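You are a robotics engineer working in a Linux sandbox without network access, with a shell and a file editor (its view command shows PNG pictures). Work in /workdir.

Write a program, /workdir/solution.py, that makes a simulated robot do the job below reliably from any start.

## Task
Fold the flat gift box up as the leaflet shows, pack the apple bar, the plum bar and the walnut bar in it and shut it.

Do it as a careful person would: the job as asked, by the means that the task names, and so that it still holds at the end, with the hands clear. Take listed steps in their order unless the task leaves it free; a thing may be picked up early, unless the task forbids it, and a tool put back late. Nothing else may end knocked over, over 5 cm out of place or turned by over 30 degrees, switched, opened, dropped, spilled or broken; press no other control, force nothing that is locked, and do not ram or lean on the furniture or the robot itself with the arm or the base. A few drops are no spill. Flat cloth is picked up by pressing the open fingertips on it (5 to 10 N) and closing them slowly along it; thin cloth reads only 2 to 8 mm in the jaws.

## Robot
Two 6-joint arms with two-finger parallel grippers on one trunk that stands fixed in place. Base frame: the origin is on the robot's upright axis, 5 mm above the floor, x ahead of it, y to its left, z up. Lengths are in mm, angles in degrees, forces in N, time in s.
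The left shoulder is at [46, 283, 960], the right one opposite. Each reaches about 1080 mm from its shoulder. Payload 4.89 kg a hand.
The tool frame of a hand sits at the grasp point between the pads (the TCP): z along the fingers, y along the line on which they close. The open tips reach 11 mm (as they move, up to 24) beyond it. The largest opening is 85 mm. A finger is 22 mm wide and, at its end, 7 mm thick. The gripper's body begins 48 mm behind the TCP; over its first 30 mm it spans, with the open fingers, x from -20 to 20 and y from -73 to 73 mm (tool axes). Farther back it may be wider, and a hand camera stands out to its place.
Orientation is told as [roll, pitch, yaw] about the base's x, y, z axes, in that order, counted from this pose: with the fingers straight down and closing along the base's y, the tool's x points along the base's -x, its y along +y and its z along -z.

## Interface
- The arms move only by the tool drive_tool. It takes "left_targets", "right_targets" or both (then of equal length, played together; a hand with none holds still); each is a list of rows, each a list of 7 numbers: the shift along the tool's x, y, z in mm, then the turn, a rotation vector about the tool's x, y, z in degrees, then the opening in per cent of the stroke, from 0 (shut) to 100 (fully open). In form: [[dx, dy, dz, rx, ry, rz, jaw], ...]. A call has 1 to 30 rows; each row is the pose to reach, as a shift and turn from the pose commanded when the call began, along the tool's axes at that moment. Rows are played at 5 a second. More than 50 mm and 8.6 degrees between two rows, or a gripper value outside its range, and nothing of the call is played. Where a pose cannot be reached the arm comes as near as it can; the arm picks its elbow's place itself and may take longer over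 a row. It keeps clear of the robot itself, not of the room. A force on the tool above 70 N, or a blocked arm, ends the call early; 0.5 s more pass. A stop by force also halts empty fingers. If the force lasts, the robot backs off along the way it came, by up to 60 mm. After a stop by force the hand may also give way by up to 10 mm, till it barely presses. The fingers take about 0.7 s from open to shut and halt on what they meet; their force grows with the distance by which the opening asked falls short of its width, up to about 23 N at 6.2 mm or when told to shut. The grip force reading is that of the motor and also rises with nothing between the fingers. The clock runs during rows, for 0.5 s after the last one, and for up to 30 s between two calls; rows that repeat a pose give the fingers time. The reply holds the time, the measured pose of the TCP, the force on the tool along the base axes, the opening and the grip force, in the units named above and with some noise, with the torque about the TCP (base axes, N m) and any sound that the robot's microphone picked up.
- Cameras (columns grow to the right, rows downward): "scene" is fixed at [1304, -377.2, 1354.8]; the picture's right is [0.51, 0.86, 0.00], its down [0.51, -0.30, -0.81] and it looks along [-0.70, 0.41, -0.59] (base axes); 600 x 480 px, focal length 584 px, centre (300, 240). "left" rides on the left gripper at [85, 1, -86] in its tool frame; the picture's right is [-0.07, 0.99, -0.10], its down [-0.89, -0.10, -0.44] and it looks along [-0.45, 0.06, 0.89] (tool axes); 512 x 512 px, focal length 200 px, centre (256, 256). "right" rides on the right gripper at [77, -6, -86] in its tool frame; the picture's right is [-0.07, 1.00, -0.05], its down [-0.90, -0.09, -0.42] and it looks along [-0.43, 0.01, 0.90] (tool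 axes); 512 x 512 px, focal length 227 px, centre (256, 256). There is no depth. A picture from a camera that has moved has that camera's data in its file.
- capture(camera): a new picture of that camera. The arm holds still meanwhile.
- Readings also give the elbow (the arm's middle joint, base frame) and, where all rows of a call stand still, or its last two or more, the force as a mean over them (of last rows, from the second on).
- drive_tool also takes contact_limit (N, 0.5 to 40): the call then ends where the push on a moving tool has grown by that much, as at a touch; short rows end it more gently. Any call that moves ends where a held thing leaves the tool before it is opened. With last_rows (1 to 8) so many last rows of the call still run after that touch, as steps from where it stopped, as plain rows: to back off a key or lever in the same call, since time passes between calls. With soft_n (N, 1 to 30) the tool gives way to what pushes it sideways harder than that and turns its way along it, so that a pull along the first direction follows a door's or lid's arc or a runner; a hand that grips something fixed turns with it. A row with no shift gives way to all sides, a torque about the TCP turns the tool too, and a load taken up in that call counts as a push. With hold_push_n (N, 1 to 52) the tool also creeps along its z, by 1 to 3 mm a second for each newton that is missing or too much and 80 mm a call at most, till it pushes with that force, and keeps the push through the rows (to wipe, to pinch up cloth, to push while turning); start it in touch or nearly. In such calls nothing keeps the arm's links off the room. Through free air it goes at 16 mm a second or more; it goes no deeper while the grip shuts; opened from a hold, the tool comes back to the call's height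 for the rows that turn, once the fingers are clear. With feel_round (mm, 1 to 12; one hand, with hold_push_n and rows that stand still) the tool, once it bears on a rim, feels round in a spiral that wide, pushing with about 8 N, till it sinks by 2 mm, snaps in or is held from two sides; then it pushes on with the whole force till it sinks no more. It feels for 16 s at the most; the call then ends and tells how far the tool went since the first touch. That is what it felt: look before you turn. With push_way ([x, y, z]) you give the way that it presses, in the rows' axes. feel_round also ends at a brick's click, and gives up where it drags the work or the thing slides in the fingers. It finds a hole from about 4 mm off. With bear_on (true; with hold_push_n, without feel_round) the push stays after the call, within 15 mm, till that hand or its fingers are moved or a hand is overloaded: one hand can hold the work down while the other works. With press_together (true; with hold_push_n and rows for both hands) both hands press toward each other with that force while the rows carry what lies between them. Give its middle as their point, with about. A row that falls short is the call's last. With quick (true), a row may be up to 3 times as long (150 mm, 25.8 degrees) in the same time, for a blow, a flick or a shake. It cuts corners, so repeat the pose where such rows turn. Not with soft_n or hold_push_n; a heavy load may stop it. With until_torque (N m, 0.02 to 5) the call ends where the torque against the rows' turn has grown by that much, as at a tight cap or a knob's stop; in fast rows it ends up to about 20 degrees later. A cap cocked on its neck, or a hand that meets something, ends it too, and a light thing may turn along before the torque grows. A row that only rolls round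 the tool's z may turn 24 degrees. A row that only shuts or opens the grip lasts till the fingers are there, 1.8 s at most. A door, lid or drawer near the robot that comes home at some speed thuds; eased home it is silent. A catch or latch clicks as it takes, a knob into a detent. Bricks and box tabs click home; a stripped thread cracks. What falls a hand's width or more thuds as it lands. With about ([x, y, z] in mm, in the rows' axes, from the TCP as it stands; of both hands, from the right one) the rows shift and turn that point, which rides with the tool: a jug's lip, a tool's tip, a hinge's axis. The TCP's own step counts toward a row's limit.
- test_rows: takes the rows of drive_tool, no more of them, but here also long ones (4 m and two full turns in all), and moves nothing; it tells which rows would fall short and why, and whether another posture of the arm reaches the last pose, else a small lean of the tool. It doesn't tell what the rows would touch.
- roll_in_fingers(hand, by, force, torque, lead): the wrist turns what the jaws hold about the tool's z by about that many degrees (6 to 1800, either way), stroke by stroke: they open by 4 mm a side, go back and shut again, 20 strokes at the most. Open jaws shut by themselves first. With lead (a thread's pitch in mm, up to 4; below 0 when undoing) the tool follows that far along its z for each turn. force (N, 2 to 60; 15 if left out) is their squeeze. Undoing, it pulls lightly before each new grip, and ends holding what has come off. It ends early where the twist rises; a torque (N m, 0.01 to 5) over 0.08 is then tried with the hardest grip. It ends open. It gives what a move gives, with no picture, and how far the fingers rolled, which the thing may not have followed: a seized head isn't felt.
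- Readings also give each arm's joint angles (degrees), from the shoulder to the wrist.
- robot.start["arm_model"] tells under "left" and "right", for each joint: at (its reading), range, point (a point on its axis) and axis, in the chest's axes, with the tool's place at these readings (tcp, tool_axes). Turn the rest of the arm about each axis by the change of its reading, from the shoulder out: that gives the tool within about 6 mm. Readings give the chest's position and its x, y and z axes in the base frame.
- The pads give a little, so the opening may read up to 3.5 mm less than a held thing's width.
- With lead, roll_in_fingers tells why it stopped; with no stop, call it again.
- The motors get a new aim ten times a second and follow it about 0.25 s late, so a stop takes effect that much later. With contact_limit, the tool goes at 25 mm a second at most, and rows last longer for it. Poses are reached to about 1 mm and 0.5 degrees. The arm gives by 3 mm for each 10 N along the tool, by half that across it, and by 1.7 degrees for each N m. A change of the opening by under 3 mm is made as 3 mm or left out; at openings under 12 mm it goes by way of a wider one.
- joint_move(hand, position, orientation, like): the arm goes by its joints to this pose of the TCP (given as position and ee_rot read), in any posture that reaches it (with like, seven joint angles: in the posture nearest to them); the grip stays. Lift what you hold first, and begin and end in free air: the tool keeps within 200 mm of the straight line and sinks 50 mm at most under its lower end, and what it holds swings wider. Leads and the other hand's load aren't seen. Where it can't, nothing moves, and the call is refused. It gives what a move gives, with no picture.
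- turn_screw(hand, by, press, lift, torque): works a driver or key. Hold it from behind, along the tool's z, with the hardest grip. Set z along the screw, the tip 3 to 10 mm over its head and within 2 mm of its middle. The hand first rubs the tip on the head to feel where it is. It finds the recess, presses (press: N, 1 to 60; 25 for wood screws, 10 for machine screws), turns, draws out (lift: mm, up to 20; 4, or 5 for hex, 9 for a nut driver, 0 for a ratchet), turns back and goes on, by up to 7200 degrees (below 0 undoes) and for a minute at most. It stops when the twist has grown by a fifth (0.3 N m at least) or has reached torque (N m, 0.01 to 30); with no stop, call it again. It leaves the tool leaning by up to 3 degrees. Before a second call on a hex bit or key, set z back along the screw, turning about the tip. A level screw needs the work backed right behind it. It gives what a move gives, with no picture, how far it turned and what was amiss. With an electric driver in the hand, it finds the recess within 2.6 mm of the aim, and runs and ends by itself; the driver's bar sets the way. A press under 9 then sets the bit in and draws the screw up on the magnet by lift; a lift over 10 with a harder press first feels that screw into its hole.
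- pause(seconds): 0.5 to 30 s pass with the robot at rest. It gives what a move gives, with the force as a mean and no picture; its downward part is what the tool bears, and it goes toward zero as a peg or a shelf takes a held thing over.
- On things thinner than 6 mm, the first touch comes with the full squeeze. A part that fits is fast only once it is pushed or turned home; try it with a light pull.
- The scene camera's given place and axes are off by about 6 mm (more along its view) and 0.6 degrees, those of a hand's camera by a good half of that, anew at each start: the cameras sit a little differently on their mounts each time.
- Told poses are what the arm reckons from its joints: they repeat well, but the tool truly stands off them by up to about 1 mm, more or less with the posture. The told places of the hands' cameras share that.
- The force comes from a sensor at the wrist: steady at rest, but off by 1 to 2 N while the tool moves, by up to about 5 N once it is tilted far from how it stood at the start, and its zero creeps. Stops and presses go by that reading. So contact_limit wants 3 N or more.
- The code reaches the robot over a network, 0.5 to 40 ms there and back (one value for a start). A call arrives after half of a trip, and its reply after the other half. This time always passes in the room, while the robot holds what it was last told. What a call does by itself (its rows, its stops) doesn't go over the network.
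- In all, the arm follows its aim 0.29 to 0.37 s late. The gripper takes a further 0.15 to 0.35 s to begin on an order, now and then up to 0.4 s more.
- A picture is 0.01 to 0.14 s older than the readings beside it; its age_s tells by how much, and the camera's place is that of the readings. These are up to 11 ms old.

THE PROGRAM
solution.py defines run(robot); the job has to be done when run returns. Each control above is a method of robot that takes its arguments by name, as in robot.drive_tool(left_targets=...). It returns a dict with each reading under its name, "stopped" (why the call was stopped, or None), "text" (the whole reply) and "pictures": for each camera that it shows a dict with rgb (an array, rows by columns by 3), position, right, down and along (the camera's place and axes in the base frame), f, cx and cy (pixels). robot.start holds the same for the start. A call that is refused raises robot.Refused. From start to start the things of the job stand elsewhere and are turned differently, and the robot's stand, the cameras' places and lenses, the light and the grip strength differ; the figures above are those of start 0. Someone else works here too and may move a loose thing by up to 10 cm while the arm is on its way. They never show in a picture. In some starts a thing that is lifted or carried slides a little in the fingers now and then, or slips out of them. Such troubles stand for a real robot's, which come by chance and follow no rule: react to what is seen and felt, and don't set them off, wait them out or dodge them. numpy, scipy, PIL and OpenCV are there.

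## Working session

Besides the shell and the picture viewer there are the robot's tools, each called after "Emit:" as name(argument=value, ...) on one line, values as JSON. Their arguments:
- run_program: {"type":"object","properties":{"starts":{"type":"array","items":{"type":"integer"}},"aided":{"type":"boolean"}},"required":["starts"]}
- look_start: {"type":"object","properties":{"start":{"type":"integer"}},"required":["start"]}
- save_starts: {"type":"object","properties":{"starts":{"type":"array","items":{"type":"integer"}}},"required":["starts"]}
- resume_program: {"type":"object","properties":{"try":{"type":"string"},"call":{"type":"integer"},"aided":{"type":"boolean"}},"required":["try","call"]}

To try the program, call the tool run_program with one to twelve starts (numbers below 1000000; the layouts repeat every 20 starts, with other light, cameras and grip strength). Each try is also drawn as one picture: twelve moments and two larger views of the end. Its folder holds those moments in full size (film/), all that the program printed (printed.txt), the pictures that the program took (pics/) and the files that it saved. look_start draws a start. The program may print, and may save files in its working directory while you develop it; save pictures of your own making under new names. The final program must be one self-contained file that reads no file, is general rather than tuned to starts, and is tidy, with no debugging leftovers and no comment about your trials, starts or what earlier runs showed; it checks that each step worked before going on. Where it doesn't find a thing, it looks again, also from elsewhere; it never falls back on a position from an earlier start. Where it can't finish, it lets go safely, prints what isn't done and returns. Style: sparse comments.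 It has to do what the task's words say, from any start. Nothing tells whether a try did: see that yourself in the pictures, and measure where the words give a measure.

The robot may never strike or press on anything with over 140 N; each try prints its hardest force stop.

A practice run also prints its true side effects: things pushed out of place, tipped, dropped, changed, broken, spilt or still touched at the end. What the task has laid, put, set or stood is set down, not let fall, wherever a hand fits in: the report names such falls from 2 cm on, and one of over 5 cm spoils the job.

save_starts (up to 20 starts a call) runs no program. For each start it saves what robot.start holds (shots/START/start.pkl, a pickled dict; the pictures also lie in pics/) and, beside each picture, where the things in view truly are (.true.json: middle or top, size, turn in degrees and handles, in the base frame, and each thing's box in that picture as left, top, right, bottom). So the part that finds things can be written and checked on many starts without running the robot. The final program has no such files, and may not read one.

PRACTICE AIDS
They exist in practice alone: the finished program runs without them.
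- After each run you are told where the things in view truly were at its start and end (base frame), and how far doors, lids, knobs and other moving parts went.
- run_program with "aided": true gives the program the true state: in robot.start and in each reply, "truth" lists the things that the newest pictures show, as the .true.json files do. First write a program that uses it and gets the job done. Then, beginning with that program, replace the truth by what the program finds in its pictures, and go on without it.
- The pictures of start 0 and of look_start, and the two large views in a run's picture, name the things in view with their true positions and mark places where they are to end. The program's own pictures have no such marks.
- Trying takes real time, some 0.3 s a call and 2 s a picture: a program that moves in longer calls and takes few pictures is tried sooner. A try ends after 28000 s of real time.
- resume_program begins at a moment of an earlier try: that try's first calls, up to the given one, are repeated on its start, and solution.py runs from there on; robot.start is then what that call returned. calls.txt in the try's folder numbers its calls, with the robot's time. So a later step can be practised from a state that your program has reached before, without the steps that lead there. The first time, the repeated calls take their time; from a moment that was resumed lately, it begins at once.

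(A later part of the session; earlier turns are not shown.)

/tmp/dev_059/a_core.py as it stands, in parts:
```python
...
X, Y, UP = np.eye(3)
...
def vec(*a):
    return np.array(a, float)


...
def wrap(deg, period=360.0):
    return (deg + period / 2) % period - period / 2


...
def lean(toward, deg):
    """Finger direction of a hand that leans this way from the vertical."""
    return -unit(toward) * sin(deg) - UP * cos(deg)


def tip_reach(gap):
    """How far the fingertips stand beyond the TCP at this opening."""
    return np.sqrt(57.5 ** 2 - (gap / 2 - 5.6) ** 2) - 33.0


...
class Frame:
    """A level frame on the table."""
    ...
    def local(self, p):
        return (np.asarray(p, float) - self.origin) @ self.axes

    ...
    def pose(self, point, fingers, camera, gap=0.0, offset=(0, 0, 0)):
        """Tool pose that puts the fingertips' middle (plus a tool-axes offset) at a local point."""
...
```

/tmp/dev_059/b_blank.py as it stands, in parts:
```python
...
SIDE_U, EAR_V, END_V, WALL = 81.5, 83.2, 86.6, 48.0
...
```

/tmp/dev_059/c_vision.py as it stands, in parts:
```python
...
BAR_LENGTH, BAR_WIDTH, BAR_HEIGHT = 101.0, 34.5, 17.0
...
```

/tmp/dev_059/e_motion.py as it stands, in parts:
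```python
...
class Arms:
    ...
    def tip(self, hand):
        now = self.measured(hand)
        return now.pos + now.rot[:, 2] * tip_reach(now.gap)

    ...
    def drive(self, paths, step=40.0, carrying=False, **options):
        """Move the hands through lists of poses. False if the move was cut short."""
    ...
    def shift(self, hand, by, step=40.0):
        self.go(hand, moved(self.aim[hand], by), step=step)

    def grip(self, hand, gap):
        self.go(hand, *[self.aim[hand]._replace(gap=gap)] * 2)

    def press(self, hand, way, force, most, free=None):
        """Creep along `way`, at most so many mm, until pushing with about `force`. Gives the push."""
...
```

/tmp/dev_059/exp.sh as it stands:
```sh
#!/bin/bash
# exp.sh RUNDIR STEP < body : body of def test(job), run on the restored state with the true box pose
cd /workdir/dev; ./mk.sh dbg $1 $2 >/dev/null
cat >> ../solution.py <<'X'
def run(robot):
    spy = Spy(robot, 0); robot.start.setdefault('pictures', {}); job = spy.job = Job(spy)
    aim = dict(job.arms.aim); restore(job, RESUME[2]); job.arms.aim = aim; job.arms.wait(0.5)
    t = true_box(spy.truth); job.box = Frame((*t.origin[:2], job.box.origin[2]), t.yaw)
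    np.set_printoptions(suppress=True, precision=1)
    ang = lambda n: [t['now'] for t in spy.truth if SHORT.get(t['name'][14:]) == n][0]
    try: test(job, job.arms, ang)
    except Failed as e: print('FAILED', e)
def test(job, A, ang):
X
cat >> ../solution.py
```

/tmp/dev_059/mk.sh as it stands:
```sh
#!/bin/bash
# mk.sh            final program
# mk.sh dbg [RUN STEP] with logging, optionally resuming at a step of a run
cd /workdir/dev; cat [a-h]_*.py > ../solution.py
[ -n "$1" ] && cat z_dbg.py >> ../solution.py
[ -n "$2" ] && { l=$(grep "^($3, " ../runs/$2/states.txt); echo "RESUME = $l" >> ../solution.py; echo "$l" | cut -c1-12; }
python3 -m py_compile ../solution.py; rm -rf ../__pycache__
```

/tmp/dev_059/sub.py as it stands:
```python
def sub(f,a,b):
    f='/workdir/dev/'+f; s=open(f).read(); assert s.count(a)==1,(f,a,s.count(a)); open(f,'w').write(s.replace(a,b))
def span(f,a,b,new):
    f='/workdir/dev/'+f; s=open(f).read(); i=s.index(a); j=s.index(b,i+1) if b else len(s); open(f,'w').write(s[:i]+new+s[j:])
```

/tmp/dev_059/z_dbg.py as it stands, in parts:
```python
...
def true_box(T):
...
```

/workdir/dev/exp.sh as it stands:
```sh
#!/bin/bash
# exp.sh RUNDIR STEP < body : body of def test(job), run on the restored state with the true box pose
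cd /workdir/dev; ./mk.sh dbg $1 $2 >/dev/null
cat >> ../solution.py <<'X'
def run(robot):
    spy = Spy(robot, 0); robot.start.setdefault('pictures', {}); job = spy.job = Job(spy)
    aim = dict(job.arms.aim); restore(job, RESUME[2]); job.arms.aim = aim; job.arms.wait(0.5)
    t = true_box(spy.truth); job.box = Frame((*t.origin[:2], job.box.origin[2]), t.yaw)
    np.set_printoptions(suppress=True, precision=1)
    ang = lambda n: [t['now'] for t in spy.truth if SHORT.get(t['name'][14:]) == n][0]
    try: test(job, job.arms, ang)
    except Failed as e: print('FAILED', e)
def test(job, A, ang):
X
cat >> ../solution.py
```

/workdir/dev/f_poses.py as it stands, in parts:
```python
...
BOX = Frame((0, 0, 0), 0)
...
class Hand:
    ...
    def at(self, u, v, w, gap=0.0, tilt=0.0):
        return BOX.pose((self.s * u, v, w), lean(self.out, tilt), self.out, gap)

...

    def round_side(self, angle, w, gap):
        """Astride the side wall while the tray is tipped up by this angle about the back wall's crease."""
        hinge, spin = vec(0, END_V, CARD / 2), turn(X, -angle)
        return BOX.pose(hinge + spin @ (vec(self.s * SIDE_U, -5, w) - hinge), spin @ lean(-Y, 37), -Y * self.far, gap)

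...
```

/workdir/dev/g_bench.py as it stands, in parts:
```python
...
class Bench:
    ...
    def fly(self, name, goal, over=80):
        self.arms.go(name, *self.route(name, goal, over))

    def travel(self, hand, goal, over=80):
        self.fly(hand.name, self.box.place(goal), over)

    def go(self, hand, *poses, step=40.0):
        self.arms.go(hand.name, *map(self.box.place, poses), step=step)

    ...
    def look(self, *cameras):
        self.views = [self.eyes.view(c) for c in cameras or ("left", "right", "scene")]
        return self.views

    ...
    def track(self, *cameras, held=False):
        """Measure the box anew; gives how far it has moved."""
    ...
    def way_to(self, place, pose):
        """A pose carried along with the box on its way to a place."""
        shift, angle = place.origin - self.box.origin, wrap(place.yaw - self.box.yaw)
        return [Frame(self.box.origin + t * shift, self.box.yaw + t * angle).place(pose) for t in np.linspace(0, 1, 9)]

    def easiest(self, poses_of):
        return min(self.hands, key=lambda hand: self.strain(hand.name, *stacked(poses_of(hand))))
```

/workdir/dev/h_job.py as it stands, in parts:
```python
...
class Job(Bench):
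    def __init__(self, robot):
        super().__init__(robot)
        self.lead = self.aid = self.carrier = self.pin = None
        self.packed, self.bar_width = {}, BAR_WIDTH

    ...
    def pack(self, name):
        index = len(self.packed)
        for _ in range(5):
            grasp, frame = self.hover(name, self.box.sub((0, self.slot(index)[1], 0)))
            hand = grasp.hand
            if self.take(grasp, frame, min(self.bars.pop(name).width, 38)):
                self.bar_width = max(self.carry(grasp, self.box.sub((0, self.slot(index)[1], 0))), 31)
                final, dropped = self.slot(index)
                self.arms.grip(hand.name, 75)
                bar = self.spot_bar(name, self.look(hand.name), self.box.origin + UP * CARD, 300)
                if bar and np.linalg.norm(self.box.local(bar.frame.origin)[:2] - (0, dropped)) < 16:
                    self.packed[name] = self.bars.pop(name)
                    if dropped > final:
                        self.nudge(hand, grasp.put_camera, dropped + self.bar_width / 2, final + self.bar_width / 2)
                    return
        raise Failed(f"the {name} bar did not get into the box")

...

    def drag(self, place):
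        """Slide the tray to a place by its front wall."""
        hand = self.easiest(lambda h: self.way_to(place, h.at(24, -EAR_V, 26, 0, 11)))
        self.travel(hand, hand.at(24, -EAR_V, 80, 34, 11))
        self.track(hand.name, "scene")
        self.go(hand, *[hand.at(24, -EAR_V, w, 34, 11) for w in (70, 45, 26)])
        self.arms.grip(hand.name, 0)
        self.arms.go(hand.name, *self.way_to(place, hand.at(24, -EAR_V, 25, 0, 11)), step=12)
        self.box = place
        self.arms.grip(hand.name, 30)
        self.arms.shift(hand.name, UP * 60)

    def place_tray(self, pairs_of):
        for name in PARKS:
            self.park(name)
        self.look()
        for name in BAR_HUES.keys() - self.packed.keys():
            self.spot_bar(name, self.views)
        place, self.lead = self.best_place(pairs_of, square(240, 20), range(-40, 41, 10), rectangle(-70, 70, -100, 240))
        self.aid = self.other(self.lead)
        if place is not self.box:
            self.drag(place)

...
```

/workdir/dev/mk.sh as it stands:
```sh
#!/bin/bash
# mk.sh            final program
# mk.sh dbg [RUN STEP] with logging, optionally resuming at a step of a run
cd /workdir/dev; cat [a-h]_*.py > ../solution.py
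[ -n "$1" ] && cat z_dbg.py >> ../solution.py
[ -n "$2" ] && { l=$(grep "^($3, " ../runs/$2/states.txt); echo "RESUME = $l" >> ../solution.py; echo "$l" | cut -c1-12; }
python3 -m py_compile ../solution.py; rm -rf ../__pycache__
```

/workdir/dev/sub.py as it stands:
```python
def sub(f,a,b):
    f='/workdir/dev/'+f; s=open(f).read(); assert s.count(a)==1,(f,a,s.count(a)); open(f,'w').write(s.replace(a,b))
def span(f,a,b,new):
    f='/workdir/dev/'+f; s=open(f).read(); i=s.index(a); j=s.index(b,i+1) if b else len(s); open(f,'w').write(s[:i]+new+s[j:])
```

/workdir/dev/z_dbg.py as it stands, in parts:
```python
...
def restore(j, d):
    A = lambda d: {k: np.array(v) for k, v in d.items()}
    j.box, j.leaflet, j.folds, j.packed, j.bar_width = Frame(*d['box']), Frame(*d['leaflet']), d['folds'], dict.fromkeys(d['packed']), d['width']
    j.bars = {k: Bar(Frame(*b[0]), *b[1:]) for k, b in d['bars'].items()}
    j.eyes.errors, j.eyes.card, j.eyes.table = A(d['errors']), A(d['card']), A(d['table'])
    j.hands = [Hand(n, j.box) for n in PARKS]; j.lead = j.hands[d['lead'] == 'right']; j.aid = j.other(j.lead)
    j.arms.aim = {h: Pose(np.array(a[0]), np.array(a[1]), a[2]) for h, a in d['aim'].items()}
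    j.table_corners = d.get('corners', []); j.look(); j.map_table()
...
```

View /workdir/runs/060_start82/film.png

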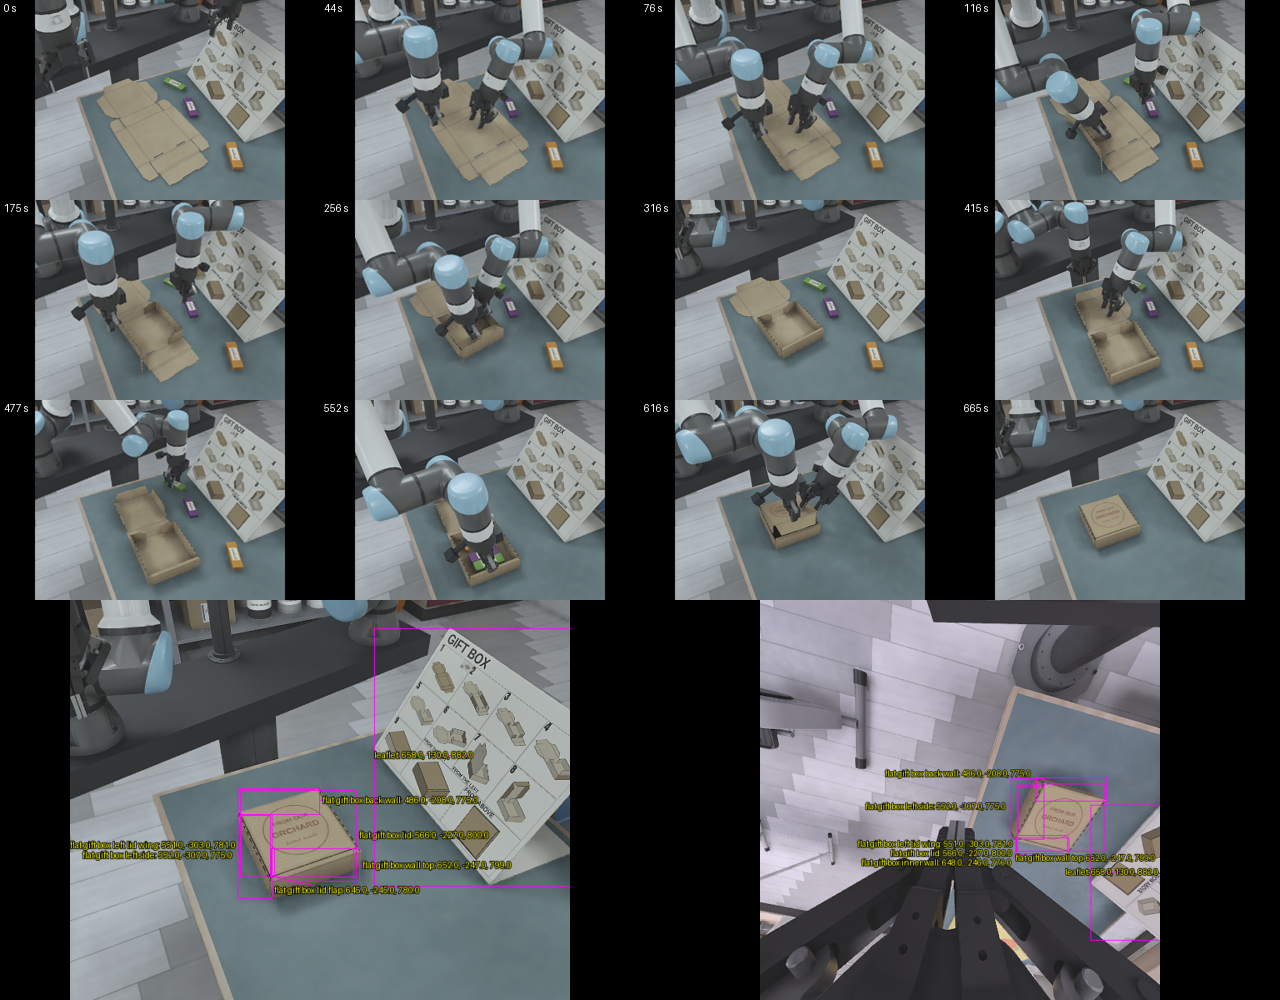

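```bash
cd /workdir/dev && python3 - <<'X'
import sys; sys.dont_write_bytecode=True
from sub import *
span('h_job.py','    def drag(self, place):','    def place_tray','''    def drag(self, place):
        """Slide the tray to a place by a side wall."""
        hand = self.easiest(lambda h: self.way_to(place, h.astride(28, 0)))
        self.travel(hand, hand.astride(80, 30))
        self.track(hand.name, "scene")
        self.go(hand, *[hand.astride(w, 30) for w in (70, 45, 28)])
        self.arms.grip(hand.name, 0)
        self.arms.go(hand.name, *self.way_to(place, hand.astride(27, 0)), step=12)
        self.box = place
        self.arms.grip(hand.name, 30)
        self.arms.shift(hand.name, UP * 60)
        self.track(hand.name, "scene")

''')
sub('f_poses.py','''    def round_side(self, angle, w, gap):''','''    def astride(self, w, gap):
        return BOX.pose((self.s * SIDE_U, 0, w), -UP, -Y * self.far, gap)

    def round_side(self, angle, w, gap):''')
X
grep -n "\.at(" *.py | grep -v "view\|v\.at"; grep -n "tilt" f_poses.py | head -20
```

```text
f_poses.py:47:        return self.at(135, v, 95)
f_poses.py:87:        return [between(moved(self.on_rim(80), self.out * 40), self.at(135, -EAR_V, 85), t) for t in (0, 0.5, 1)]
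g_bench.py:136:        hand = min(self.hands, key=lambda h: self.strain(h.name, *stacked([self.box.place(h.at(50, 0, 0))])))
g_bench.py:138:        self.travel(hand, hand.at(50, 0, CARD + 12), 40)
9:    def __init__(self, foot, yaw, length, camera, tilt=0.0):
10:        self.frame, self.length, self.camera, self.tilt = Frame(foot, yaw), length, camera, tilt
12:    def finger(self, out, up, tilt=0.0):
14:        return self.frame.pose((out, 0, up), lean(X, tilt), self.camera, 0.0, self.camera * (-11, -7, 0))
29:        tilt = np.interp(angle, [70, 140], [0, self.tilt])
31:        back = min(tilt, 90 - angle)
32:        return self.finger(*(edge - lag * vec(sin(back), cos(back))), tilt)
43:    def at(self, u, v, w, gap=0.0, tilt=0.0):
44:        return BOX.pose((self.s * u, v, w), lean(self.out, tilt), self.out, gap)
70:    def at_front(self, out, up, gap=0.0, tilt=0.0, u=24.0):
72:        return BOX.pose((self.s * u, -END_V - out, up + 1), lean(-Y, tilt) - self.out * 0.2, self.out,
```

```bash
cd /workdir/dev && python3 - <<'X'
import sys; sys.dont_write_bytecode=True
from sub import *
sub('f_poses.py','''    def at(self, u, v, w, gap=0.0, tilt=0.0):
        return BOX.pose((self.s * u, v, w), lean(self.out, tilt), self.out, gap)''','''    def at(self, u, v, w):
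        return BOX.pose((self.s * u, v, w), -UP, self.out)''')
sub('h_job.py','self.packed, self.bar_width = {}, BAR_WIDTH','self.packed, self.bar_width = [], BAR_WIDTH')
sub('h_job.py','''                    self.packed[name] = self.bars.pop(name)
''','''                    self.packed.append(name)
                    del self.bars[name]
''')
sub('h_job.py','BAR_HUES.keys() - self.packed.keys()','BAR_HUES.keys() - self.packed')
sub('z_dbg.py',"dict.fromkeys(d['packed'])","d['packed']")
X
./mk.sh; OMP_NUM_THREADS=1 python3 mock.py | grep -E ":" | sed -E 's/ [0-9]+s \(.*\)//'; ./mk.sh dbg
```

```text
5 bend_ears:lL=11
8 bend_ears:lR=10 bend_ears:lL=7
11 survey:lL=3
14 survey:lL=12
15 survey:lL=0 pry:lR=13 attempt:lR=10 fold_up:lR=12 hold:lR=12
18 survey:lL=-13
19 survey:lL=17 lock_tabs:lL=14
```

Emit:
run_program(starts=[122,91,105,92,63,88], aided=true)

```text
start 122: the program ran to its end; ended at 661 s after 389 calls; force stops 0; side effects: none; picture: runs/061_start122/film.png
truly, at the start (base frame, mm): flat gift box middle [625.0, -230.0, 751.0], turned 85.0 degrees; apple bar middle [457.0, -8.0, 759.0], turned 15.0 degrees; flat gift box inside top [623.0, -229.0, 753.0], turned 85.0 degrees; plum bar middle [604.0, -49.0, 759.0], turned -26.0 degrees; walnut bar middle [853.0, -88.0, 759.0], turned -36.0 degrees; leaflet middle [658.0, 130.0, 882.0], turned -14.0 degrees; flat gift box left back ear middle [506.0, -325.0, 751.0], turned to 0.0 degrees (shut 90.0, open 0.0); flat gift box left side middle [616.0, -335.0, 751.0], turned to 0.0 degrees (shut 90.0, open 0.0); flat gift box left lid wing middle [398.0, -306.0, 751.0], turned to 0.0 degrees (shut 90.0, open 0.0); flat gift box back wall middle [514.0, -220.0, 751.0], turned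 to -0.0 degrees (shut 90.0, open 0.0); flat gift box left front ear middle [728.0, -344.0, 751.0], turned to -0.0 degrees (shut 90.0, open 0.0); flat gift box lid middle [409.0, -211.0, 751.0], turned to 0.0 degrees (shut 90.0, open 0.0); flat gift box right back ear middle [524.0, -115.0, 751.0], turned to 0.0 degrees (shut 90.0, open 0.0); flat gift box front wall middle [735.0, -239.0, 751.0], turned to -0.0 degrees (shut 90.0, open 0.0); flat gift box right side middle [634.0, -124.0, 751.0], turned to 0.0 degrees (shut 90.0, open 0.0); flat gift box wall top middle [762.0, -241.0, 751.0], turned to -0.0 degrees (shut 90.0, open 0.0)
truly, at the end (base frame, mm): flat gift box left lid wing middle [550.0, -304.0, 780.0], turned to 87.8 degrees (shut 90.0, open 0.0); flat gift box left side middle [551.0, -308.0, 775.0], turned to 90.0 degrees (shut 90.0, open 0.0); flat gift box lid middle [567.0, -228.0, 799.0], turned to 90.0 degrees (shut 90.0, open 0.0); flat gift box back wall middle [488.0, -207.0, 775.0], turned to 90.5 degrees (shut 90.0, open 0.0); flat gift box wall top middle [652.0, -251.0, 799.0], turned to 92.4 degrees (shut 90.0, open 0.0); leaflet middle [658.0, 130.0, 882.0], turned -14.0 degrees; flat gift box lid flap middle [646.0, -249.0, 778.0], turned to 90.3 degrees (shut 90.0, open 0.0); flat gift box inner wall middle [649.0, -250.0, 775.0], turned to 86.7 degrees (shut 90.0, open 0.0); flat gift box front wall middle [655.0, -252.0, 775.0], turned to 89.4 degrees (shut 90.0, open 0.0)
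truly, parts that move: flat gift box left back ear turns from 90 (shut) to 0 (open) degrees: 0 at the start, -58.6 to 161.7 on the way, 91.2 at the end; flat gift box left side turns from 90 (shut) to 0 (open) degrees: 0 at the start, 0 to 154.7 on the way, 90 at the end; flat gift box left lid wing turns from 90 (shut) to 0 (open) degrees: 0 at the start, 0 to 142.3 on the way, 87.8 at the end; flat gift box back wall turns from 90 (shut) to 0 (open) degrees: -0 at the start, -0.9 to 90.5 on the way, 90.5 at the end; flat gift box left front ear turns from 90 (shut) to 0 (open) degrees: -0 at the start, -58.6 to 153.6 on the way, 89.6 at the end; flat gift box lid turns from 90 (shut) to 0 (open) degrees: 0 at the start, -1.3 to 90 on the way, 90 at the end; flat gift box right back ear turns from 90 (shut) to 0 (open) degrees: 0 at the start, -56.7 to 160.8 on the way, 90.1 at the end; flat gift box front wall turns from 90 (shut) to 0 (open) degrees: -0 at the start, -0 to 90.6 on the way, 89.4 at the end

start 91: the program ran to its end; ended at 663 s after 391 calls; force stops 0; side effects: none; picture: runs/061_start91/film.png
truly, at the start (base frame, mm): flat gift box middle [548.0, -313.0, 738.0], turned -100.0 degrees; apple bar middle [699.0, -56.0, 745.0], turned -142.0 degrees; flat gift box inside top [549.0, -313.0, 740.0], turned -100.0 degrees; plum bar middle [512.0, -20.0, 745.0], turned 166.0 degrees; walnut bar middle [909.0, -127.0, 745.0], turned 55.0 degrees; leaflet middle [672.0, 116.0, 869.0], turned -8.0 degrees; flat gift box right back ear middle [638.0, -435.0, 738.0], turned to 0.0 degrees (shut 90.0, open 0.0); flat gift box right side middle [530.0, -417.0, 738.0], turned to 0.0 degrees (shut 90.0, open 0.0); flat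 gift box right lid wing middle [748.0, -444.0, 738.0], turned to 0.0 degrees (shut 90.0, open 0.0); flat gift box back wall middle [657.0, -331.0, 738.0], turned to -0.0 degrees (shut 90.0, open 0.0); flat gift box lid middle [761.0, -349.0, 738.0], turned to 0.0 degrees (shut 90.0, open 0.0); flat gift box right front ear middle [419.0, -398.0, 738.0], turned to -0.0 degrees (shut 90.0, open 0.0); flat gift box left back ear middle [674.0, -227.0, 738.0], turned to 0.0 degrees (shut 90.0, open 0.0); flat gift box front wall middle [438.0, -294.0, 738.0], turned to -0.0 degrees (shut 90.0, open 0.0); flat gift box lid flap middle [860.0, -366.0, 738.0], turned to 0.0 degrees (shut 90.0, open 0.0); flat gift box left lid wing middle [780.0, -256.0, 738.0], turned to 0.0 degrees (shut 90.0, open 0.0)
truly, at the end (base frame, mm): flat gift box inside top [431.0, -113.0, 740.0], turned -103.0 degrees; flat gift box right lid wing middle [413.0, -189.0, 766.0], turned to 87.9 degrees (shut 90.0, open 0.0); flat gift box right side middle [410.0, -192.0, 762.0], turned to 90.3 degrees (shut 90.0, open 0.0)
truly, parts that move: flat gift box right back ear turns from 90 (shut) to 0 (open) degrees: 0 at the start, -64.3 to 162.1 on the way, 92.4 at the end; flat gift box right side turns from 90 (shut) to 0 (open) degrees: 0 at the start, 0 to 156.4 on the way, 90.3 at the end; flat gift box right lid wing turns from 90 (shut) to 0 (open) degrees: 0 at the start, 0 to 146 on the way, 87.9 at the end; flat gift box back wall turns from 90 (shut) to 0 (open) degrees: -0 at the start, -0.2 to 90.6 on the way, 90.4 at the end; flat gift box lid turns from 90 (shut) to 0 (open) degrees: 0 at the start, -1.5 to 90.4 on the way, 90.4 at the end; flat gift box right front ear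 turns from 90 (shut) to 0 (open) degrees: -0 at the start, -64.3 to 154 on the way, 89.6 at the end; flat gift box left back ear turns from 90 (shut) to 0 (open) degrees: 0 at the start, -49.8 to 162 on the way, 91.6 at the end; flat gift box front wall turns from 90 (shut) to 0 (open) degrees: -0 at the start, -0 to 90.6 on the way, 89.4 at the end

start 105: the program ran to its end; ended at 713 s after 422 calls; force stops 0; side effects: none; picture: runs/061_start105/film.png
truly, at the start (base frame, mm): flat gift box middle [480.0, -259.0, 747.0], turned -80.0 degrees; apple bar middle [624.0, -68.0, 754.0], turned -10.0 degrees; flat gift box inside top [482.0, -259.0, 749.0], turned -80.0 degrees; plum bar middle [366.0, 36.0, 754.0], turned -46.0 degrees; walnut bar middle [751.0, -66.0, 754.0], turned 123.0 degrees; leaflet middle [630.0, 150.0, 878.0], turned -8.0 degrees; flat gift box right side middle [498.0, -363.0, 747.0], turned to 0.0 degrees (shut 90.0, open 0.0); flat gift box right front ear middle [387.0, -382.0, 747.0], turned to -0.0 degrees (shut 90.0, open 0.0); flat gift box right back ear middle [607.0, -344.0, 747.0], turned to 0.0 degrees (shut 90.0, open 0.0); flat gift box left back ear middle [571.0, -137.0, 747.0], turned to 0.0 degrees (shut 90.0, open 0.0); flat gift box left lid wing middle [681.0, -128.0, 747.0], turned to 0.0 degrees (shut 90.0, open 0.0); flat gift box left side middle [463.0, -155.0, 747.0], turned to 0.0 degrees (shut 90.0, open 0.0); flat gift box front wall middle [371.0, -278.0, 747.0], turned to -0.0 degrees (shut 90.0, open 0.0); flat gift box wall top middle [344.0, -282.0, 747.0], turned to -0.0 degrees (shut 90.0, open 0.0); flat gift box back wall middle [590.0, -240.0, 747.0], turned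 to -0.0 degrees (shut 90.0, open 0.0); flat gift box inner wall middle [318.0, -287.0, 747.0], turned to 0.0 degrees (shut 90.0, open 0.0)
truly, at the end (base frame, mm): flat gift box inside top [504.0, -250.0, 749.0], turned -106.0 degrees; flat gift box right lid wing middle [482.0, -325.0, 776.0], turned to 87.9 degrees (shut 90.0, open 0.0); flat gift box right side middle [479.0, -328.0, 771.0], turned to 90.3 degrees (shut 90.0, open 0.0); flat gift box lid middle [507.0, -251.0, 795.0], turned to 90.2 degrees (shut 90.0, open 0.0); flat gift box wall top middle [422.0, -226.0, 795.0], turned to 92.1 degrees (shut 90.0, open 0.0); flat gift box lid flap middle [429.0, -228.0, 774.0], turned to 90.0 degrees (shut 90.0, open 0.0); flat gift box inner wall middle [426.0, -227.0, 771.0], turned to 87.0 degrees (shut 90.0, open 0.0); flat gift box front wall middle [419.0, -225.0, 771.0], turned to 89.4 degrees (shut 90.0, open 0.0); flat gift box back wall middle [585.0, -274.0, 771.0], turned to 90.2 degrees (shut 90.0, open 0.0); leaflet middle [630.0, 150.0, 878.0], turned -8.0 degrees; flat gift box left lid wing middle [526.0, -176.0, 776.0], turned to 87.8 degrees (shut 90.0, open 0.0)
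truly, parts that move: flat gift box right side turns from 90 (shut) to 0 (open) degrees: 0 at the start, 0 to 155 on the way, 90.3 at the end; flat gift box right front ear turns from 90 (shut) to 0 (open) degrees: -0 at the start, -59.7 to 152.8 on the way, 89.6 at the end; flat gift box right back ear turns from 90 (shut) to 0 (open) degrees: 0 at the start, -59.7 to 161.6 on the way, 91.1 at the end; flat gift box left back ear turns from 90 (shut) to 0 (open) degrees: 0 at the start, -60.1 to 161.8 on the way, 92.2 at the end; flat gift box left lid wing turns from 90 (shut) to 0 (open) degrees: 0 at the start, 0 to 140.4 on the way, 87.8 at the end; flat gift box left side turns from 90 (shut) to 0 (open) degrees: 0 at the start, 0 to 155.1 on the way, 89.9 at the end; flat gift box front wall turns from 90 (shut) to 0 (open) degrees: -0 at the start, -0 to 90.6 on the way, 89.4 at the end; flat gift box wall top turns from 90 (shut) to 0 (open) degrees: -0 at the start, -0 to 93.6 on the way, 92.1 at the end

start 92: the program ran to its end; ended at 647 s after 390 calls; force stops 0; side effects: none; picture: runs/061_start92/film.png
truly, at the start (base frame, mm): flat gift box middle [610.0, -245.0, 744.0], turned -109.0 degrees; apple bar middle [818.0, -75.0, 751.0], turned -115.0 degrees; flat gift box inside top [612.0, -246.0, 746.0], turned -109.0 degrees; plum bar middle [682.0, -20.0, 751.0], turned 2.0 degrees; walnut bar middle [483.0, -17.0, 751.0], turned 86.0 degrees; leaflet middle [709.0, 132.0, 875.0], turned -6.0 degrees; flat gift box right side middle [576.0, -345.0, 744.0], turned to 0.0 degrees (shut 90.0, open 0.0); flat gift box right front ear middle [470.0, -308.0, 744.0], turned to -0.0 degrees (shut 90.0, open 0.0);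 flat gift box right back ear middle [680.0, -381.0, 744.0], turned to 0.0 degrees (shut 90.0, open 0.0); flat gift box front wall middle [506.0, -209.0, 744.0], turned to -0.0 degrees (shut 90.0, open 0.0); flat gift box wall top middle [480.0, -200.0, 744.0], turned to -0.0 degrees (shut 90.0, open 0.0); flat gift box inner wall middle [454.0, -191.0, 744.0], turned to 0.0 degrees (shut 90.0, open 0.0); flat gift box back wall middle [715.0, -282.0, 744.0], turned to -0.0 degrees (shut 90.0, open 0.0); flat gift box right lid wing middle [786.0, -408.0, 744.0], turned to 0.0 degrees (shut 90.0, open 0.0); flat gift box left side middle [645.0, -146.0, 744.0], turned to 0.0 degrees (shut 90.0, open 0.0); flat gift box left front ear middle [539.0, -109.0, 744.0], turned to -0.0 degrees (shut 90.0, open 0.0)
truly, at the end (base frame, mm): flat gift box inside top [504.0, -250.0, 746.0], turned -110.0 degrees; flat gift box right lid wing middle [477.0, -323.0, 773.0], turned to 87.9 degrees (shut 90.0, open 0.0); flat gift box right side middle [474.0, -326.0, 768.0], turned to 90.3 degrees (shut 90.0, open 0.0); flat gift box lid middle [507.0, -251.0, 792.0], turned to 90.6 degrees (shut 90.0, open 0.0); flat gift box wall top middle [424.0, -220.0, 792.0], turned to 92.2 degrees (shut 90.0, open 0.0); flat gift box back wall middle [584.0, -280.0, 768.0], turned to 89.9 degrees (shut 90.0, open 0.0); flat gift box lid flap middle [431.0, -223.0, 771.0], turned to 89.6 degrees (shut 90.0, open 0.0); flat gift box inner wall middle [428.0, -221.0, 768.0], turned to 87.0 degrees (shut 90.0, open 0.0); flat gift box front wall middle [421.0, -219.0, 768.0], turned to 89.4 degrees (shut 90.0, open 0.0); flat gift box left lid wing middle [531.0, -177.0, 773.0], turned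 to 87.9 degrees (shut 90.0, open 0.0)
truly, parts that move: flat gift box right side turns from 90 (shut) to 0 (open) degrees: 0 at the start, 0 to 155.7 on the way, 90.3 at the end; flat gift box right front ear turns from 90 (shut) to 0 (open) degrees: -0 at the start, -61.9 to 153.7 on the way, 89.6 at the end; flat gift box right back ear turns from 90 (shut) to 0 (open) degrees: 0 at the start, -61.9 to 161.1 on the way, 90.8 at the end; flat gift box front wall turns from 90 (shut) to 0 (open) degrees: -0 at the start, -0 to 90.6 on the way, 89.4 at the end; flat gift box wall top turns from 90 (shut) to 0 (open) degrees: -0 at the start, -0.1 to 93.7 on the way, 92.2 at the end; flat gift box inner wall turns from 90 (shut) to 0 (open) degrees: 0 at the start, 0 to 129.5 on the way, 87 at the end; flat gift box back wall turns from 90 (shut) to 0 (open) degrees: -0 at the start, -0.1 to 90.6 on the way, 89.9 at the end; flat gift box right lid wing turns from 90 (shut) to 0 (open) degrees: 0 at the start, 0 to 141.4 on the way, 87.9 at the end

start 63: the program ran to its end; ended at 639 s after 377 calls; force stops 0; side effects: none; picture: runs/061_start63/film.png
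truly, at the start (base frame, mm): flat gift box middle [510.0, -74.0, 742.0], turned -153.0 degrees; apple bar middle [639.0, 59.0, 749.0], turned 119.0 degrees; flat gift box inside top [511.0, -76.0, 744.0], turned -153.0 degrees; plum bar middle [526.0, 163.0, 749.0], turned 148.0 degrees; walnut bar middle [720.0, -5.0, 749.0], turned -109.0 degrees; flat gift box back wall middle [561.0, -173.0, 742.0], turned to -0.0 degrees (shut 90.0, open 0.0); flat gift box right back ear middle [466.0, -220.0, 742.0], turned to 0.0 degrees (shut 90.0, open 0.0); leaflet middle [709.0, 237.0, 874.0], turned -27.0 degrees; flat gift box lid middle [608.0, -267.0, 742.0], turned to 0.0 degrees (shut 90.0, open 0.0); flat gift box right side middle [416.0, -122.0, 742.0], turned to 0.0 degrees (shut 90.0, open 0.0); flat gift box left back ear middle [654.0, -125.0, 742.0], turned to 0.0 degrees (shut 90.0, open 0.0); flat gift box right lid wing middle [524.0, -313.0, 742.0], turned to 0.0 degrees (shut 90.0, open 0.0); flat gift box left side middle [605.0, -27.0, 742.0], turned to 0.0 degrees (shut 90.0, open 0.0); flat gift box left lid wing middle [695.0, -227.0, 742.0], turned to 0.0 degrees (shut 90.0, open 0.0); flat gift box front wall middle [460.0, 24.0, 742.0], turned to -0.0 degrees (shut 90.0, open 0.0); flat gift box lid flap middle [654.0, -357.0, 742.0], turned to 0.0 degrees (shut 90.0, open 0.0)
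truly, at the end (base frame, mm): flat gift box inside top [510.0, -71.0, 744.0], turned -124.0 degrees; leaflet middle [709.0, 237.0, 874.0], turned -27.0 degrees
truly, parts that move: flat gift box back wall turns from 90 (shut) to 0 (open) degrees: -0 at the start, -0.2 to 90.5 on the way, 90.1 at the end; flat gift box right back ear turns from 90 (shut) to 0 (open) degrees: 0 at the start, -56.9 to 163.9 on the way, 90.1 at the end; flat gift box lid turns from 90 (shut) to 0 (open) degrees: 0 at the start, -1.2 to 90.7 on the way, 90.7 at the end; flat gift box right side turns from 90 (shut) to 0 (open) degrees: 0 at the start, 0 to 154.1 on the way, 90.5 at the end; flat gift box left back ear turns from 90 (shut) to 0 (open) degrees: 0 at the start, -50.9 to 160.8 on the way, 90.2 at the end; flat gift box right lid wing turns from 90 (shut) to 0 (open) degrees: 0 at the start, 0 to 148.6 on the way, 87.9 at the end; flat gift box left side turns from 90 (shut) to 0 (open) degrees: 0 at the start, 0 to 152.5 on the way, 89.9 at the end; flat gift box left lid wing turns from 90 (shut) to 0 (open) degrees: 0 at the start, 0 to 142.9 on the way, 87.8 at the end

start 88: the program ran to its end; ended at 602 s after 364 calls; force stops 0; side effects: sweet walnut was dropped, not set down; walnut bar was let fall 6 cm into its place; picture: runs/061_start88/film.png
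truly, at the start (base frame, mm): flat gift box middle [423.0, -217.0, 748.0], turned -105.0 degrees; apple bar middle [453.0, 5.0, 756.0], turned 150.0 degrees; flat gift box inside top [425.0, -218.0, 750.0], turned -105.0 degrees; plum bar middle [786.0, -59.0, 756.0], turned 142.0 degrees; walnut bar middle [618.0, -29.0, 756.0], turned -169.0 degrees; leaflet middle [599.0, 164.0, 879.0], turned -16.0 degrees; flat gift box right lid wing middle [610.0, -366.0, 748.0], turned to 0.0 degrees (shut 90.0, open 0.0); flat gift box right back ear middle [502.0, -348.0, 748.0], turned to 0.0 degrees (shut 90.0, open 0.0); flat gift box lid middle [632.0, -273.0, 748.0], turned to 0.0 degrees (shut 90.0, open 0.0); flat gift box lid flap middle [729.0, -299.0, 748.0], turned to 0.0 degrees (shut 90.0, open 0.0); flat gift box back wall middle [530.0, -246.0, 748.0], turned to -0.0 degrees (shut 90.0, open 0.0); flat gift box left side middle [450.0, -115.0, 748.0], turned to 0.0 degrees (shut 90.0, open 0.0); flat gift box left back ear middle [557.0, -144.0, 748.0], turned to 0.0 degrees (shut 90.0, open 0.0); flat gift box left lid wing middle [660.0, -182.0, 748.0], turned to 0.0 degrees (shut 90.0, open 0.0); flat gift box right side middle [396.0, -319.0, 748.0], turned to 0.0 degrees (shut 90.0, open 0.0); flat gift box left front ear middle [342.0, -86.0, 748.0], turned to -0.0 degrees (shut 90.0, open 0.0)
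truly, at the end (base frame, mm): flat gift box middle [483.0, -194.0, 748.0], turned -102.0 degrees; apple bar middle [443.0, -185.0, 759.0], turned 79.0 degrees; flat gift box inside top [485.0, -194.0, 750.0], turned -102.0 degrees; plum bar middle [476.0, -195.0, 759.0], turned 77.0 degrees; walnut bar middle [566.0, -86.0, 756.0], turned -161.0 degrees; flat gift box right side middle [466.0, -274.0, 772.0], turned to 90.0 degrees (shut 90.0, open 0.0); leaflet middle [599.0, 164.0, 879.0], turned -16.0 degrees; flat gift box right back ear middle [553.0, -265.0, 772.0], turned to 91.3 degrees (shut 90.0, open 0.0); flat gift box wall top middle [402.0, -176.0, 796.0], turned to 92.3 degrees (shut 90.0, open 0.0); flat gift box right lid wing middle [681.0, -318.0, 771.0], turned to 82.2 degrees (shut 90.0, open 0.0); flat gift box inner wall middle [405.0, -177.0, 772.0], turned to 86.9 degrees (shut 90.0, open 0.0); flat gift box front wall middle [398.0, -176.0, 772.0], turned to 89.4 degrees (shut 90.0, open 0.0)
truly, parts that move: flat gift box right lid wing turns from 90 (shut) to 0 (open) degrees: 0 at the start, 0 to 144.5 on the way, 82.2 at the end; flat gift box right back ear turns from 90 (shut) to 0 (open) degrees: 0 at the start, -62 to 162 on the way, 91.3 at the end; flat gift box lid turns from 90 (shut) to 0 (open) degrees: 0 at the start, -1.2 to 0.1 on the way, -1.1 at the end; flat gift box lid flap turns from 90 (shut) to 0 (open) degrees: 0 at the start, 0 to 142.6 on the way, 81 at the end; flat gift box back wall turns from 90 (shut) to 0 (open) degrees: -0 at the start, -0.1 to 89.1 on the way, 2.4 at the end; flat gift box left side turns from 90 (shut) to 0 (open) degrees: 0 at the start, 0 to 152.9 on the way, 90.5 at the end; flat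 gift box left back ear turns from 90 (shut) to 0 (open) degrees: 0 at the start, -52.6 to 162.1 on the way, 91 at the end; flat gift box left lid wing turns from 90 (shut) to 0 (open) degrees: 0 at the start, 0 to 135 on the way, 76.5 at the end
FAILED the walnut bar did not get into the box
```

```bash
cd /workdir && dev/sm 061; sed -n '/^STEP 8/,$p' runs/061_start88/log.txt | cut -c1-260; grep -h -A4 " drag " runs/061_*/log.txt | grep "track .* err" | tr '\n' ';'
```

```text
19:11:04
061_start105 10 DONE n14 a(4,-45,12,2d) p(1,-11,12,1d) w(-0,40,12,179d) BW91 pry21 take9 
061_start122 10 DONE n14 a(3,-43,13,-1d) p(2,-7,13,178d) w(0,45,13,178d) BW87 pry20 take9 
061_start63 10 DONE n14 a(-4,-48,11,-179d) p(-1,-11,11,180d) w(-1,44,11,1d) BW90 pry24 take9 
061_start88 8 FAILED the walnut bar did not get into the box BW=2 RW=82 FLAP=81 LID=-1 LW=77 n14 a(-2,-41,13,-179d) p(1,-6,13,179d) w(-123,60,10,-59d) BW89 pry22 take28 
061_start91 10 DONE n14 a(2,-43,12,-1d) p(-3,-10,12,-1d) w(2,45,12,179d) BW89 pry21 take9 
061_start92 10 DONE n14 a(-1,-47,11,0d) p(1,-11,12,-1d) w(2,41,12,180d) BW86 pry21 take9 
STEP 8 314 packing the walnut bar
315 hover 540s r(-190.1,97.6,91.0) F(1.1,-1.1,-0.5) g75 | B(0,0,2,-0d)
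316 hover cap right |
   spot_bar walnut 95x32 (1.5,0.8,-0.6)
317 take 542s r(-188.0,97.4,28.0) F(0.3,-0.4,-0.1) g46 |
318 take 543s r(-188.2,97.7,5.9) F(0.6,-0.6,0.2) g46 |
319 take 545s r(-188.3,97.6,4.1) F(0.5,-0.5,-0.6) g32 |
320 carry 547s r(-62.2,60.3,73.0) F(0.1,-0.4,0.4) | w(-123,60,10,-59d) stopped in row 11 (right hand): the held thing left the tool; the commanded pose is now the measured one
321 release 549s r(-62.0,60.4,158.4) F(0.3,-1.2,-0.6) |
322 pack 550s r(-62.0,60.5,167.9) F(0.6,-1.2,-0.7) g75 |
323 pack cap right |
   spot_bar walnut 92x36 (2.2,4.2,-0.1)
324 park 554s r(290.9,6.5,319.5) F(0.1,-1.0,-0.6) |
325 hover 561s l(-118.0,60.1,93.6) F(-0.1,-0.0,0.7) g76 |
326 hover cap left |
   spot_bar walnut 94x32 (3.7,0.4,0.6)
327 take 563s l(-121.0,56.9,30.5) F(-0.2,0.4,0.9) g46 |
328 take 564s l(-120.9,56.9,9.8) F(-0.6,0.5,1.2) g46 | stopped in row 5 (left hand): the force on the tool changed by as much as was asked; the commanded pose now lies on the row's line, as far along as the tool got
329 take 566s l(-120.7,56.9,9.9) F(-0.6,0.6,0.9) g46 |
330 take 567s l(-120.4,57.1,90.0) F(0.1,0.2,0.4) g46 |
331 hover cap left |
332 hover cap right |
333 hover cap scene |
   spot_bar walnut 101x34 (1.9,1.2,1.0)
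334 hover 569s l(-120.5,58.4,90.9) F(-0.3,0.3,0.6) g76 |
335 hover cap left |
   spot_bar walnut 93x33 (0.6,0.7,0.6)
336 take 571s l(-121.5,59.4,27.8) F(-0.1,-0.0,0.9) g46 |
337 take 573s l(-121.2,59.8,9.6) F(-1.1,0.4,1.3) g46 | stopped in row 5 (left hand): the force on the tool changed by as much as was asked; the commanded pose now lies on the row's line, as far along as the tool got
338 take 574s l(-121.1,59.7,9.7) F(-1.0,0.3,1.2) g46 |
339 take 575s l(-121.5,59.3,89.6) F(-0.3,0.4,0.2) g46 |
340 hover cap left |
341 hover cap right |
342 hover cap scene |
   spot_bar walnut 101x34 (1.9,1.2,1.0)
343 hover 578s l(-120.9,58.3,90.2) F(0.0,0.3,0.7) g76 |
344 hover cap left |
   spot_bar walnut 93x33 (1.0,0.8,0.3)
345 take 580s l(-121.9,58.2,27.8) F(-0.1,0.2,0.8) g46 |
346 take 582s l(-121.7,58.5,9.4) F(-0.4,0.1,1.2) g46 | stopped in row 5 (left hand): the force on the tool changed by as much as was asked; the commanded pose now lies on the row's line, as far along as the tool got
347 take 583s l(-121.7,58.4,9.4) F(-0.5,0.3,1.5) g46 |
348 take 584s l(-121.7,58.3,89.5) F(-0.4,-0.2,-0.1) g46 |
349 hover cap left |
350 hover cap right |
351 hover cap scene |
   spot_bar walnut 101x34 (1.9,1.2,1.0)
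352 hover 587s l(-120.1,58.0,90.4) F(0.1,0.2,0.4) g76 |
353 hover cap left |
   spot_bar walnut 93x33 (0.7,0.8,-0.0)
354 take 588s l(-121.5,58.9,27.0) F(-0.4,-0.1,0.6) g48 |
355 take 590s l(-121.3,59.7,9.8) F(-1.0,0.2,1.2) g47 | stopped in row 5 (left hand): the force on the tool changed by as much as was asked; the commanded pose now lies on the row's line, as far along as the tool got
356 take 591s l(-121.2,59.5,9.9) F(-0.7,0.3,1.1) g47 |
357 take 592s l(-121.0,59.4,90.1) F(-0.1,0.1,0.5) g48 |
FAILED the walnut bar did not get into the box
358 lift_off 593s l(-121.0,59.4,90.1) F(0.2,0.4,0.6) g48 |
359 lift_off 595s l(-121.1,59.1,202.4) F(0.1,-0.3,0.0) g48 |
360 lift_off 596s r(290.8,6.7,319.4) F(0.3,-0.8,0.0) g20 |
361 lift_off 597s r(290.8,6.7,319.4) F(0.2,-1.0,-0.2) g20 |
362 park 602s l(-568.8,-175.0,321.3) F(0.1,0.7,0.9) |
363 run cap scene |
364 run cap right |
END LS=90 LBE=91 LFE=89 RS=90 RBE=91 RFE=89 IW=87 WT=92 FW=90 BW=2 RW=82 FLAP=81 LID=-1 LW=77
   track 0.3 err(0'1,0'9,0'8,0'0);   track 1.0 err(0'3,1'1,0'8,-0'0);   track 1.3 err(0'7,0'8,0'8,-0'0);   track 2.0 err(0'9,1'2,0'8,0'1);   track 0.9 err(0'8,-0'3,0'7,0'2);   track 1.5 err(0'5,-0'5,0'7,0'1);   track 1.0 err(0'7,-0'7,0'7,0'0);   track 1.3 err(0'4,-0'4,0'7,0'2);   track 0.3 err(0'2,0'5,0'2,0'3);   track 1.2 err(0'3,0'2,0'2,0'2);   track 0.8 err(0'5,1'4,0'6,-0'3);   track 0.7 err(0'5,1'5,0'6,-0'3);   track 1.0 err(1'0,0'9,0'7,0'2);   track 2.1 err(1'5,1'1,0'7,0'4);   track 1.8 err(0'5,2'1,0'7,0'0);   track 1.1 err(0'1,2'2,0'7,-0'1);   track 2.0 err(0'4,1'7,0'2,0'2);   track 1.7 err(0'9,0'8,0'2,0'4);   track 3.2 err(0'9,1'3,0'2,0'1);   track 1.5 err(1'1,1'6,0'2,0'0);
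```

View /workdir/runs/061_start88/film.png

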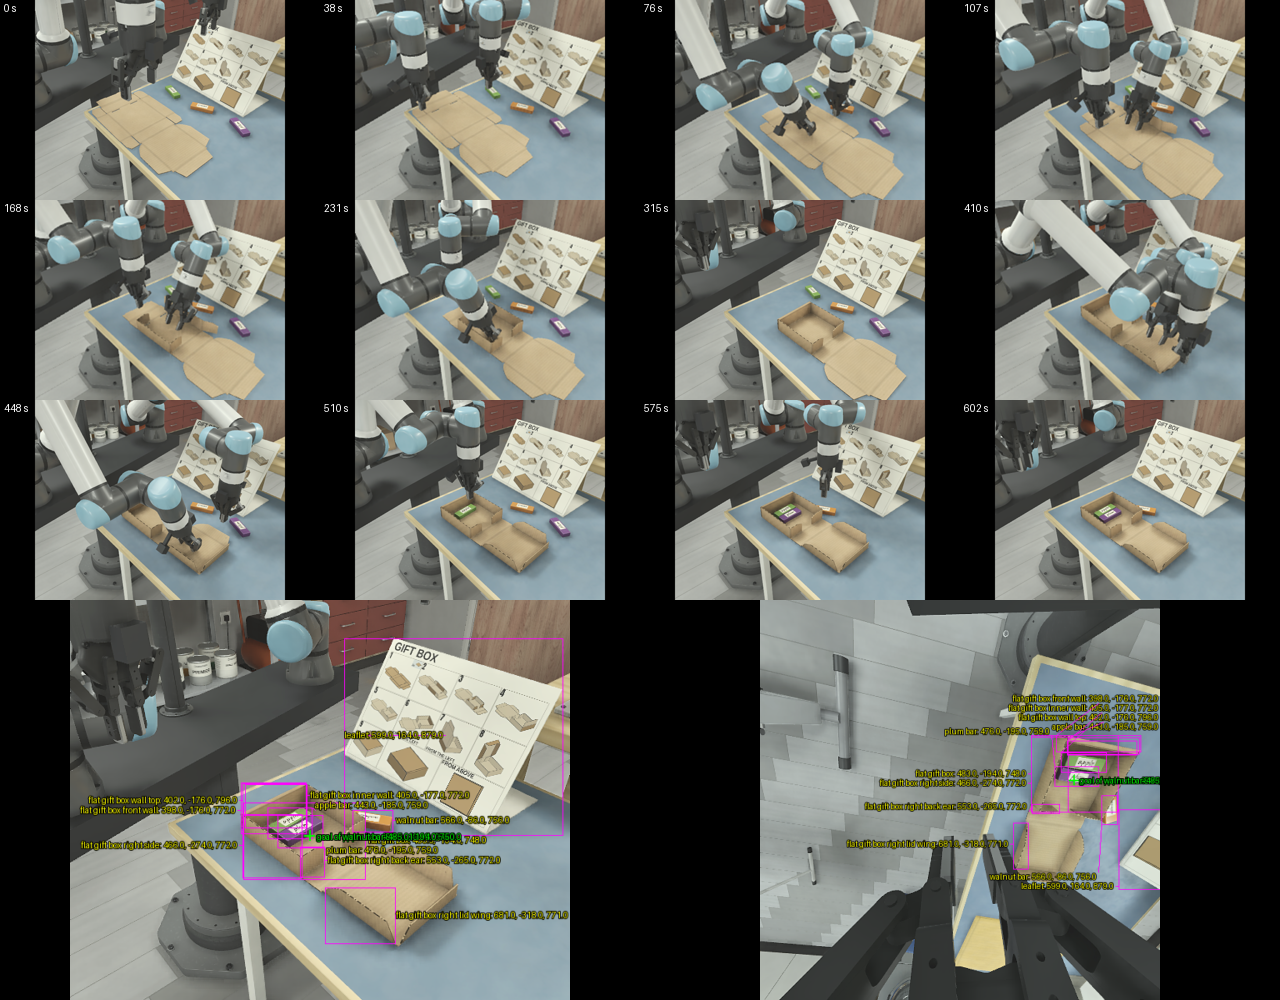

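```bash
cd /workdir/dev && ./exp.sh 061_start88 8 <<'X'
    def bar(n):
        t = [t for t in A.robot.truth if t['name'] == n+' bar'][0]; return Frame((*t['centre'][:2], job.box.origin[2]), t['yaw'])
    hand = job.hands[1]
    for n, by, ang, force in (('walnut', vec(-50,0,0), 20, 4), ('plum', vec(15,40,0), 10, 3), ('plum', vec(-15,-30,0), -10, 6)):
        job.look(); f = bar(n); cam = X if f.axes[0,0] < 0 else -X; cam = np.cross(UP, cam) * (1 if (f.axes @ np.cross(UP, cam))[0] < 0 else -1)
        P = lambda fr, w: fr.pose((0,0,w), -UP, cam, 20)
        job.fly('right', P(f, 60))
        print(n, A.drive({'right': [P(f, 10)]}, step=3, contact_limit=3), job.box.local(A.tip('right')), A.force('right'))
        print(A.press('right', -UP, force, 4, vec(0,0,0)))
        w = job.box.local(A.aim['right'].pos)[2] - tip_reach(20)
        g = Frame(f.origin + job.box.axes @ by, f.yaw + ang)
        A.go('right', P(g, w), step=6); print(A.force('right')); A.shift('right', UP*80); job.look()
        e = bar(n); print('  went', job.box.local(e.origin) - job.box.local(f.origin), wrap(e.yaw - f.yaw), 'box', job.box.local(true_box(A.robot.truth).origin))
X
```

```text
(no output)
```

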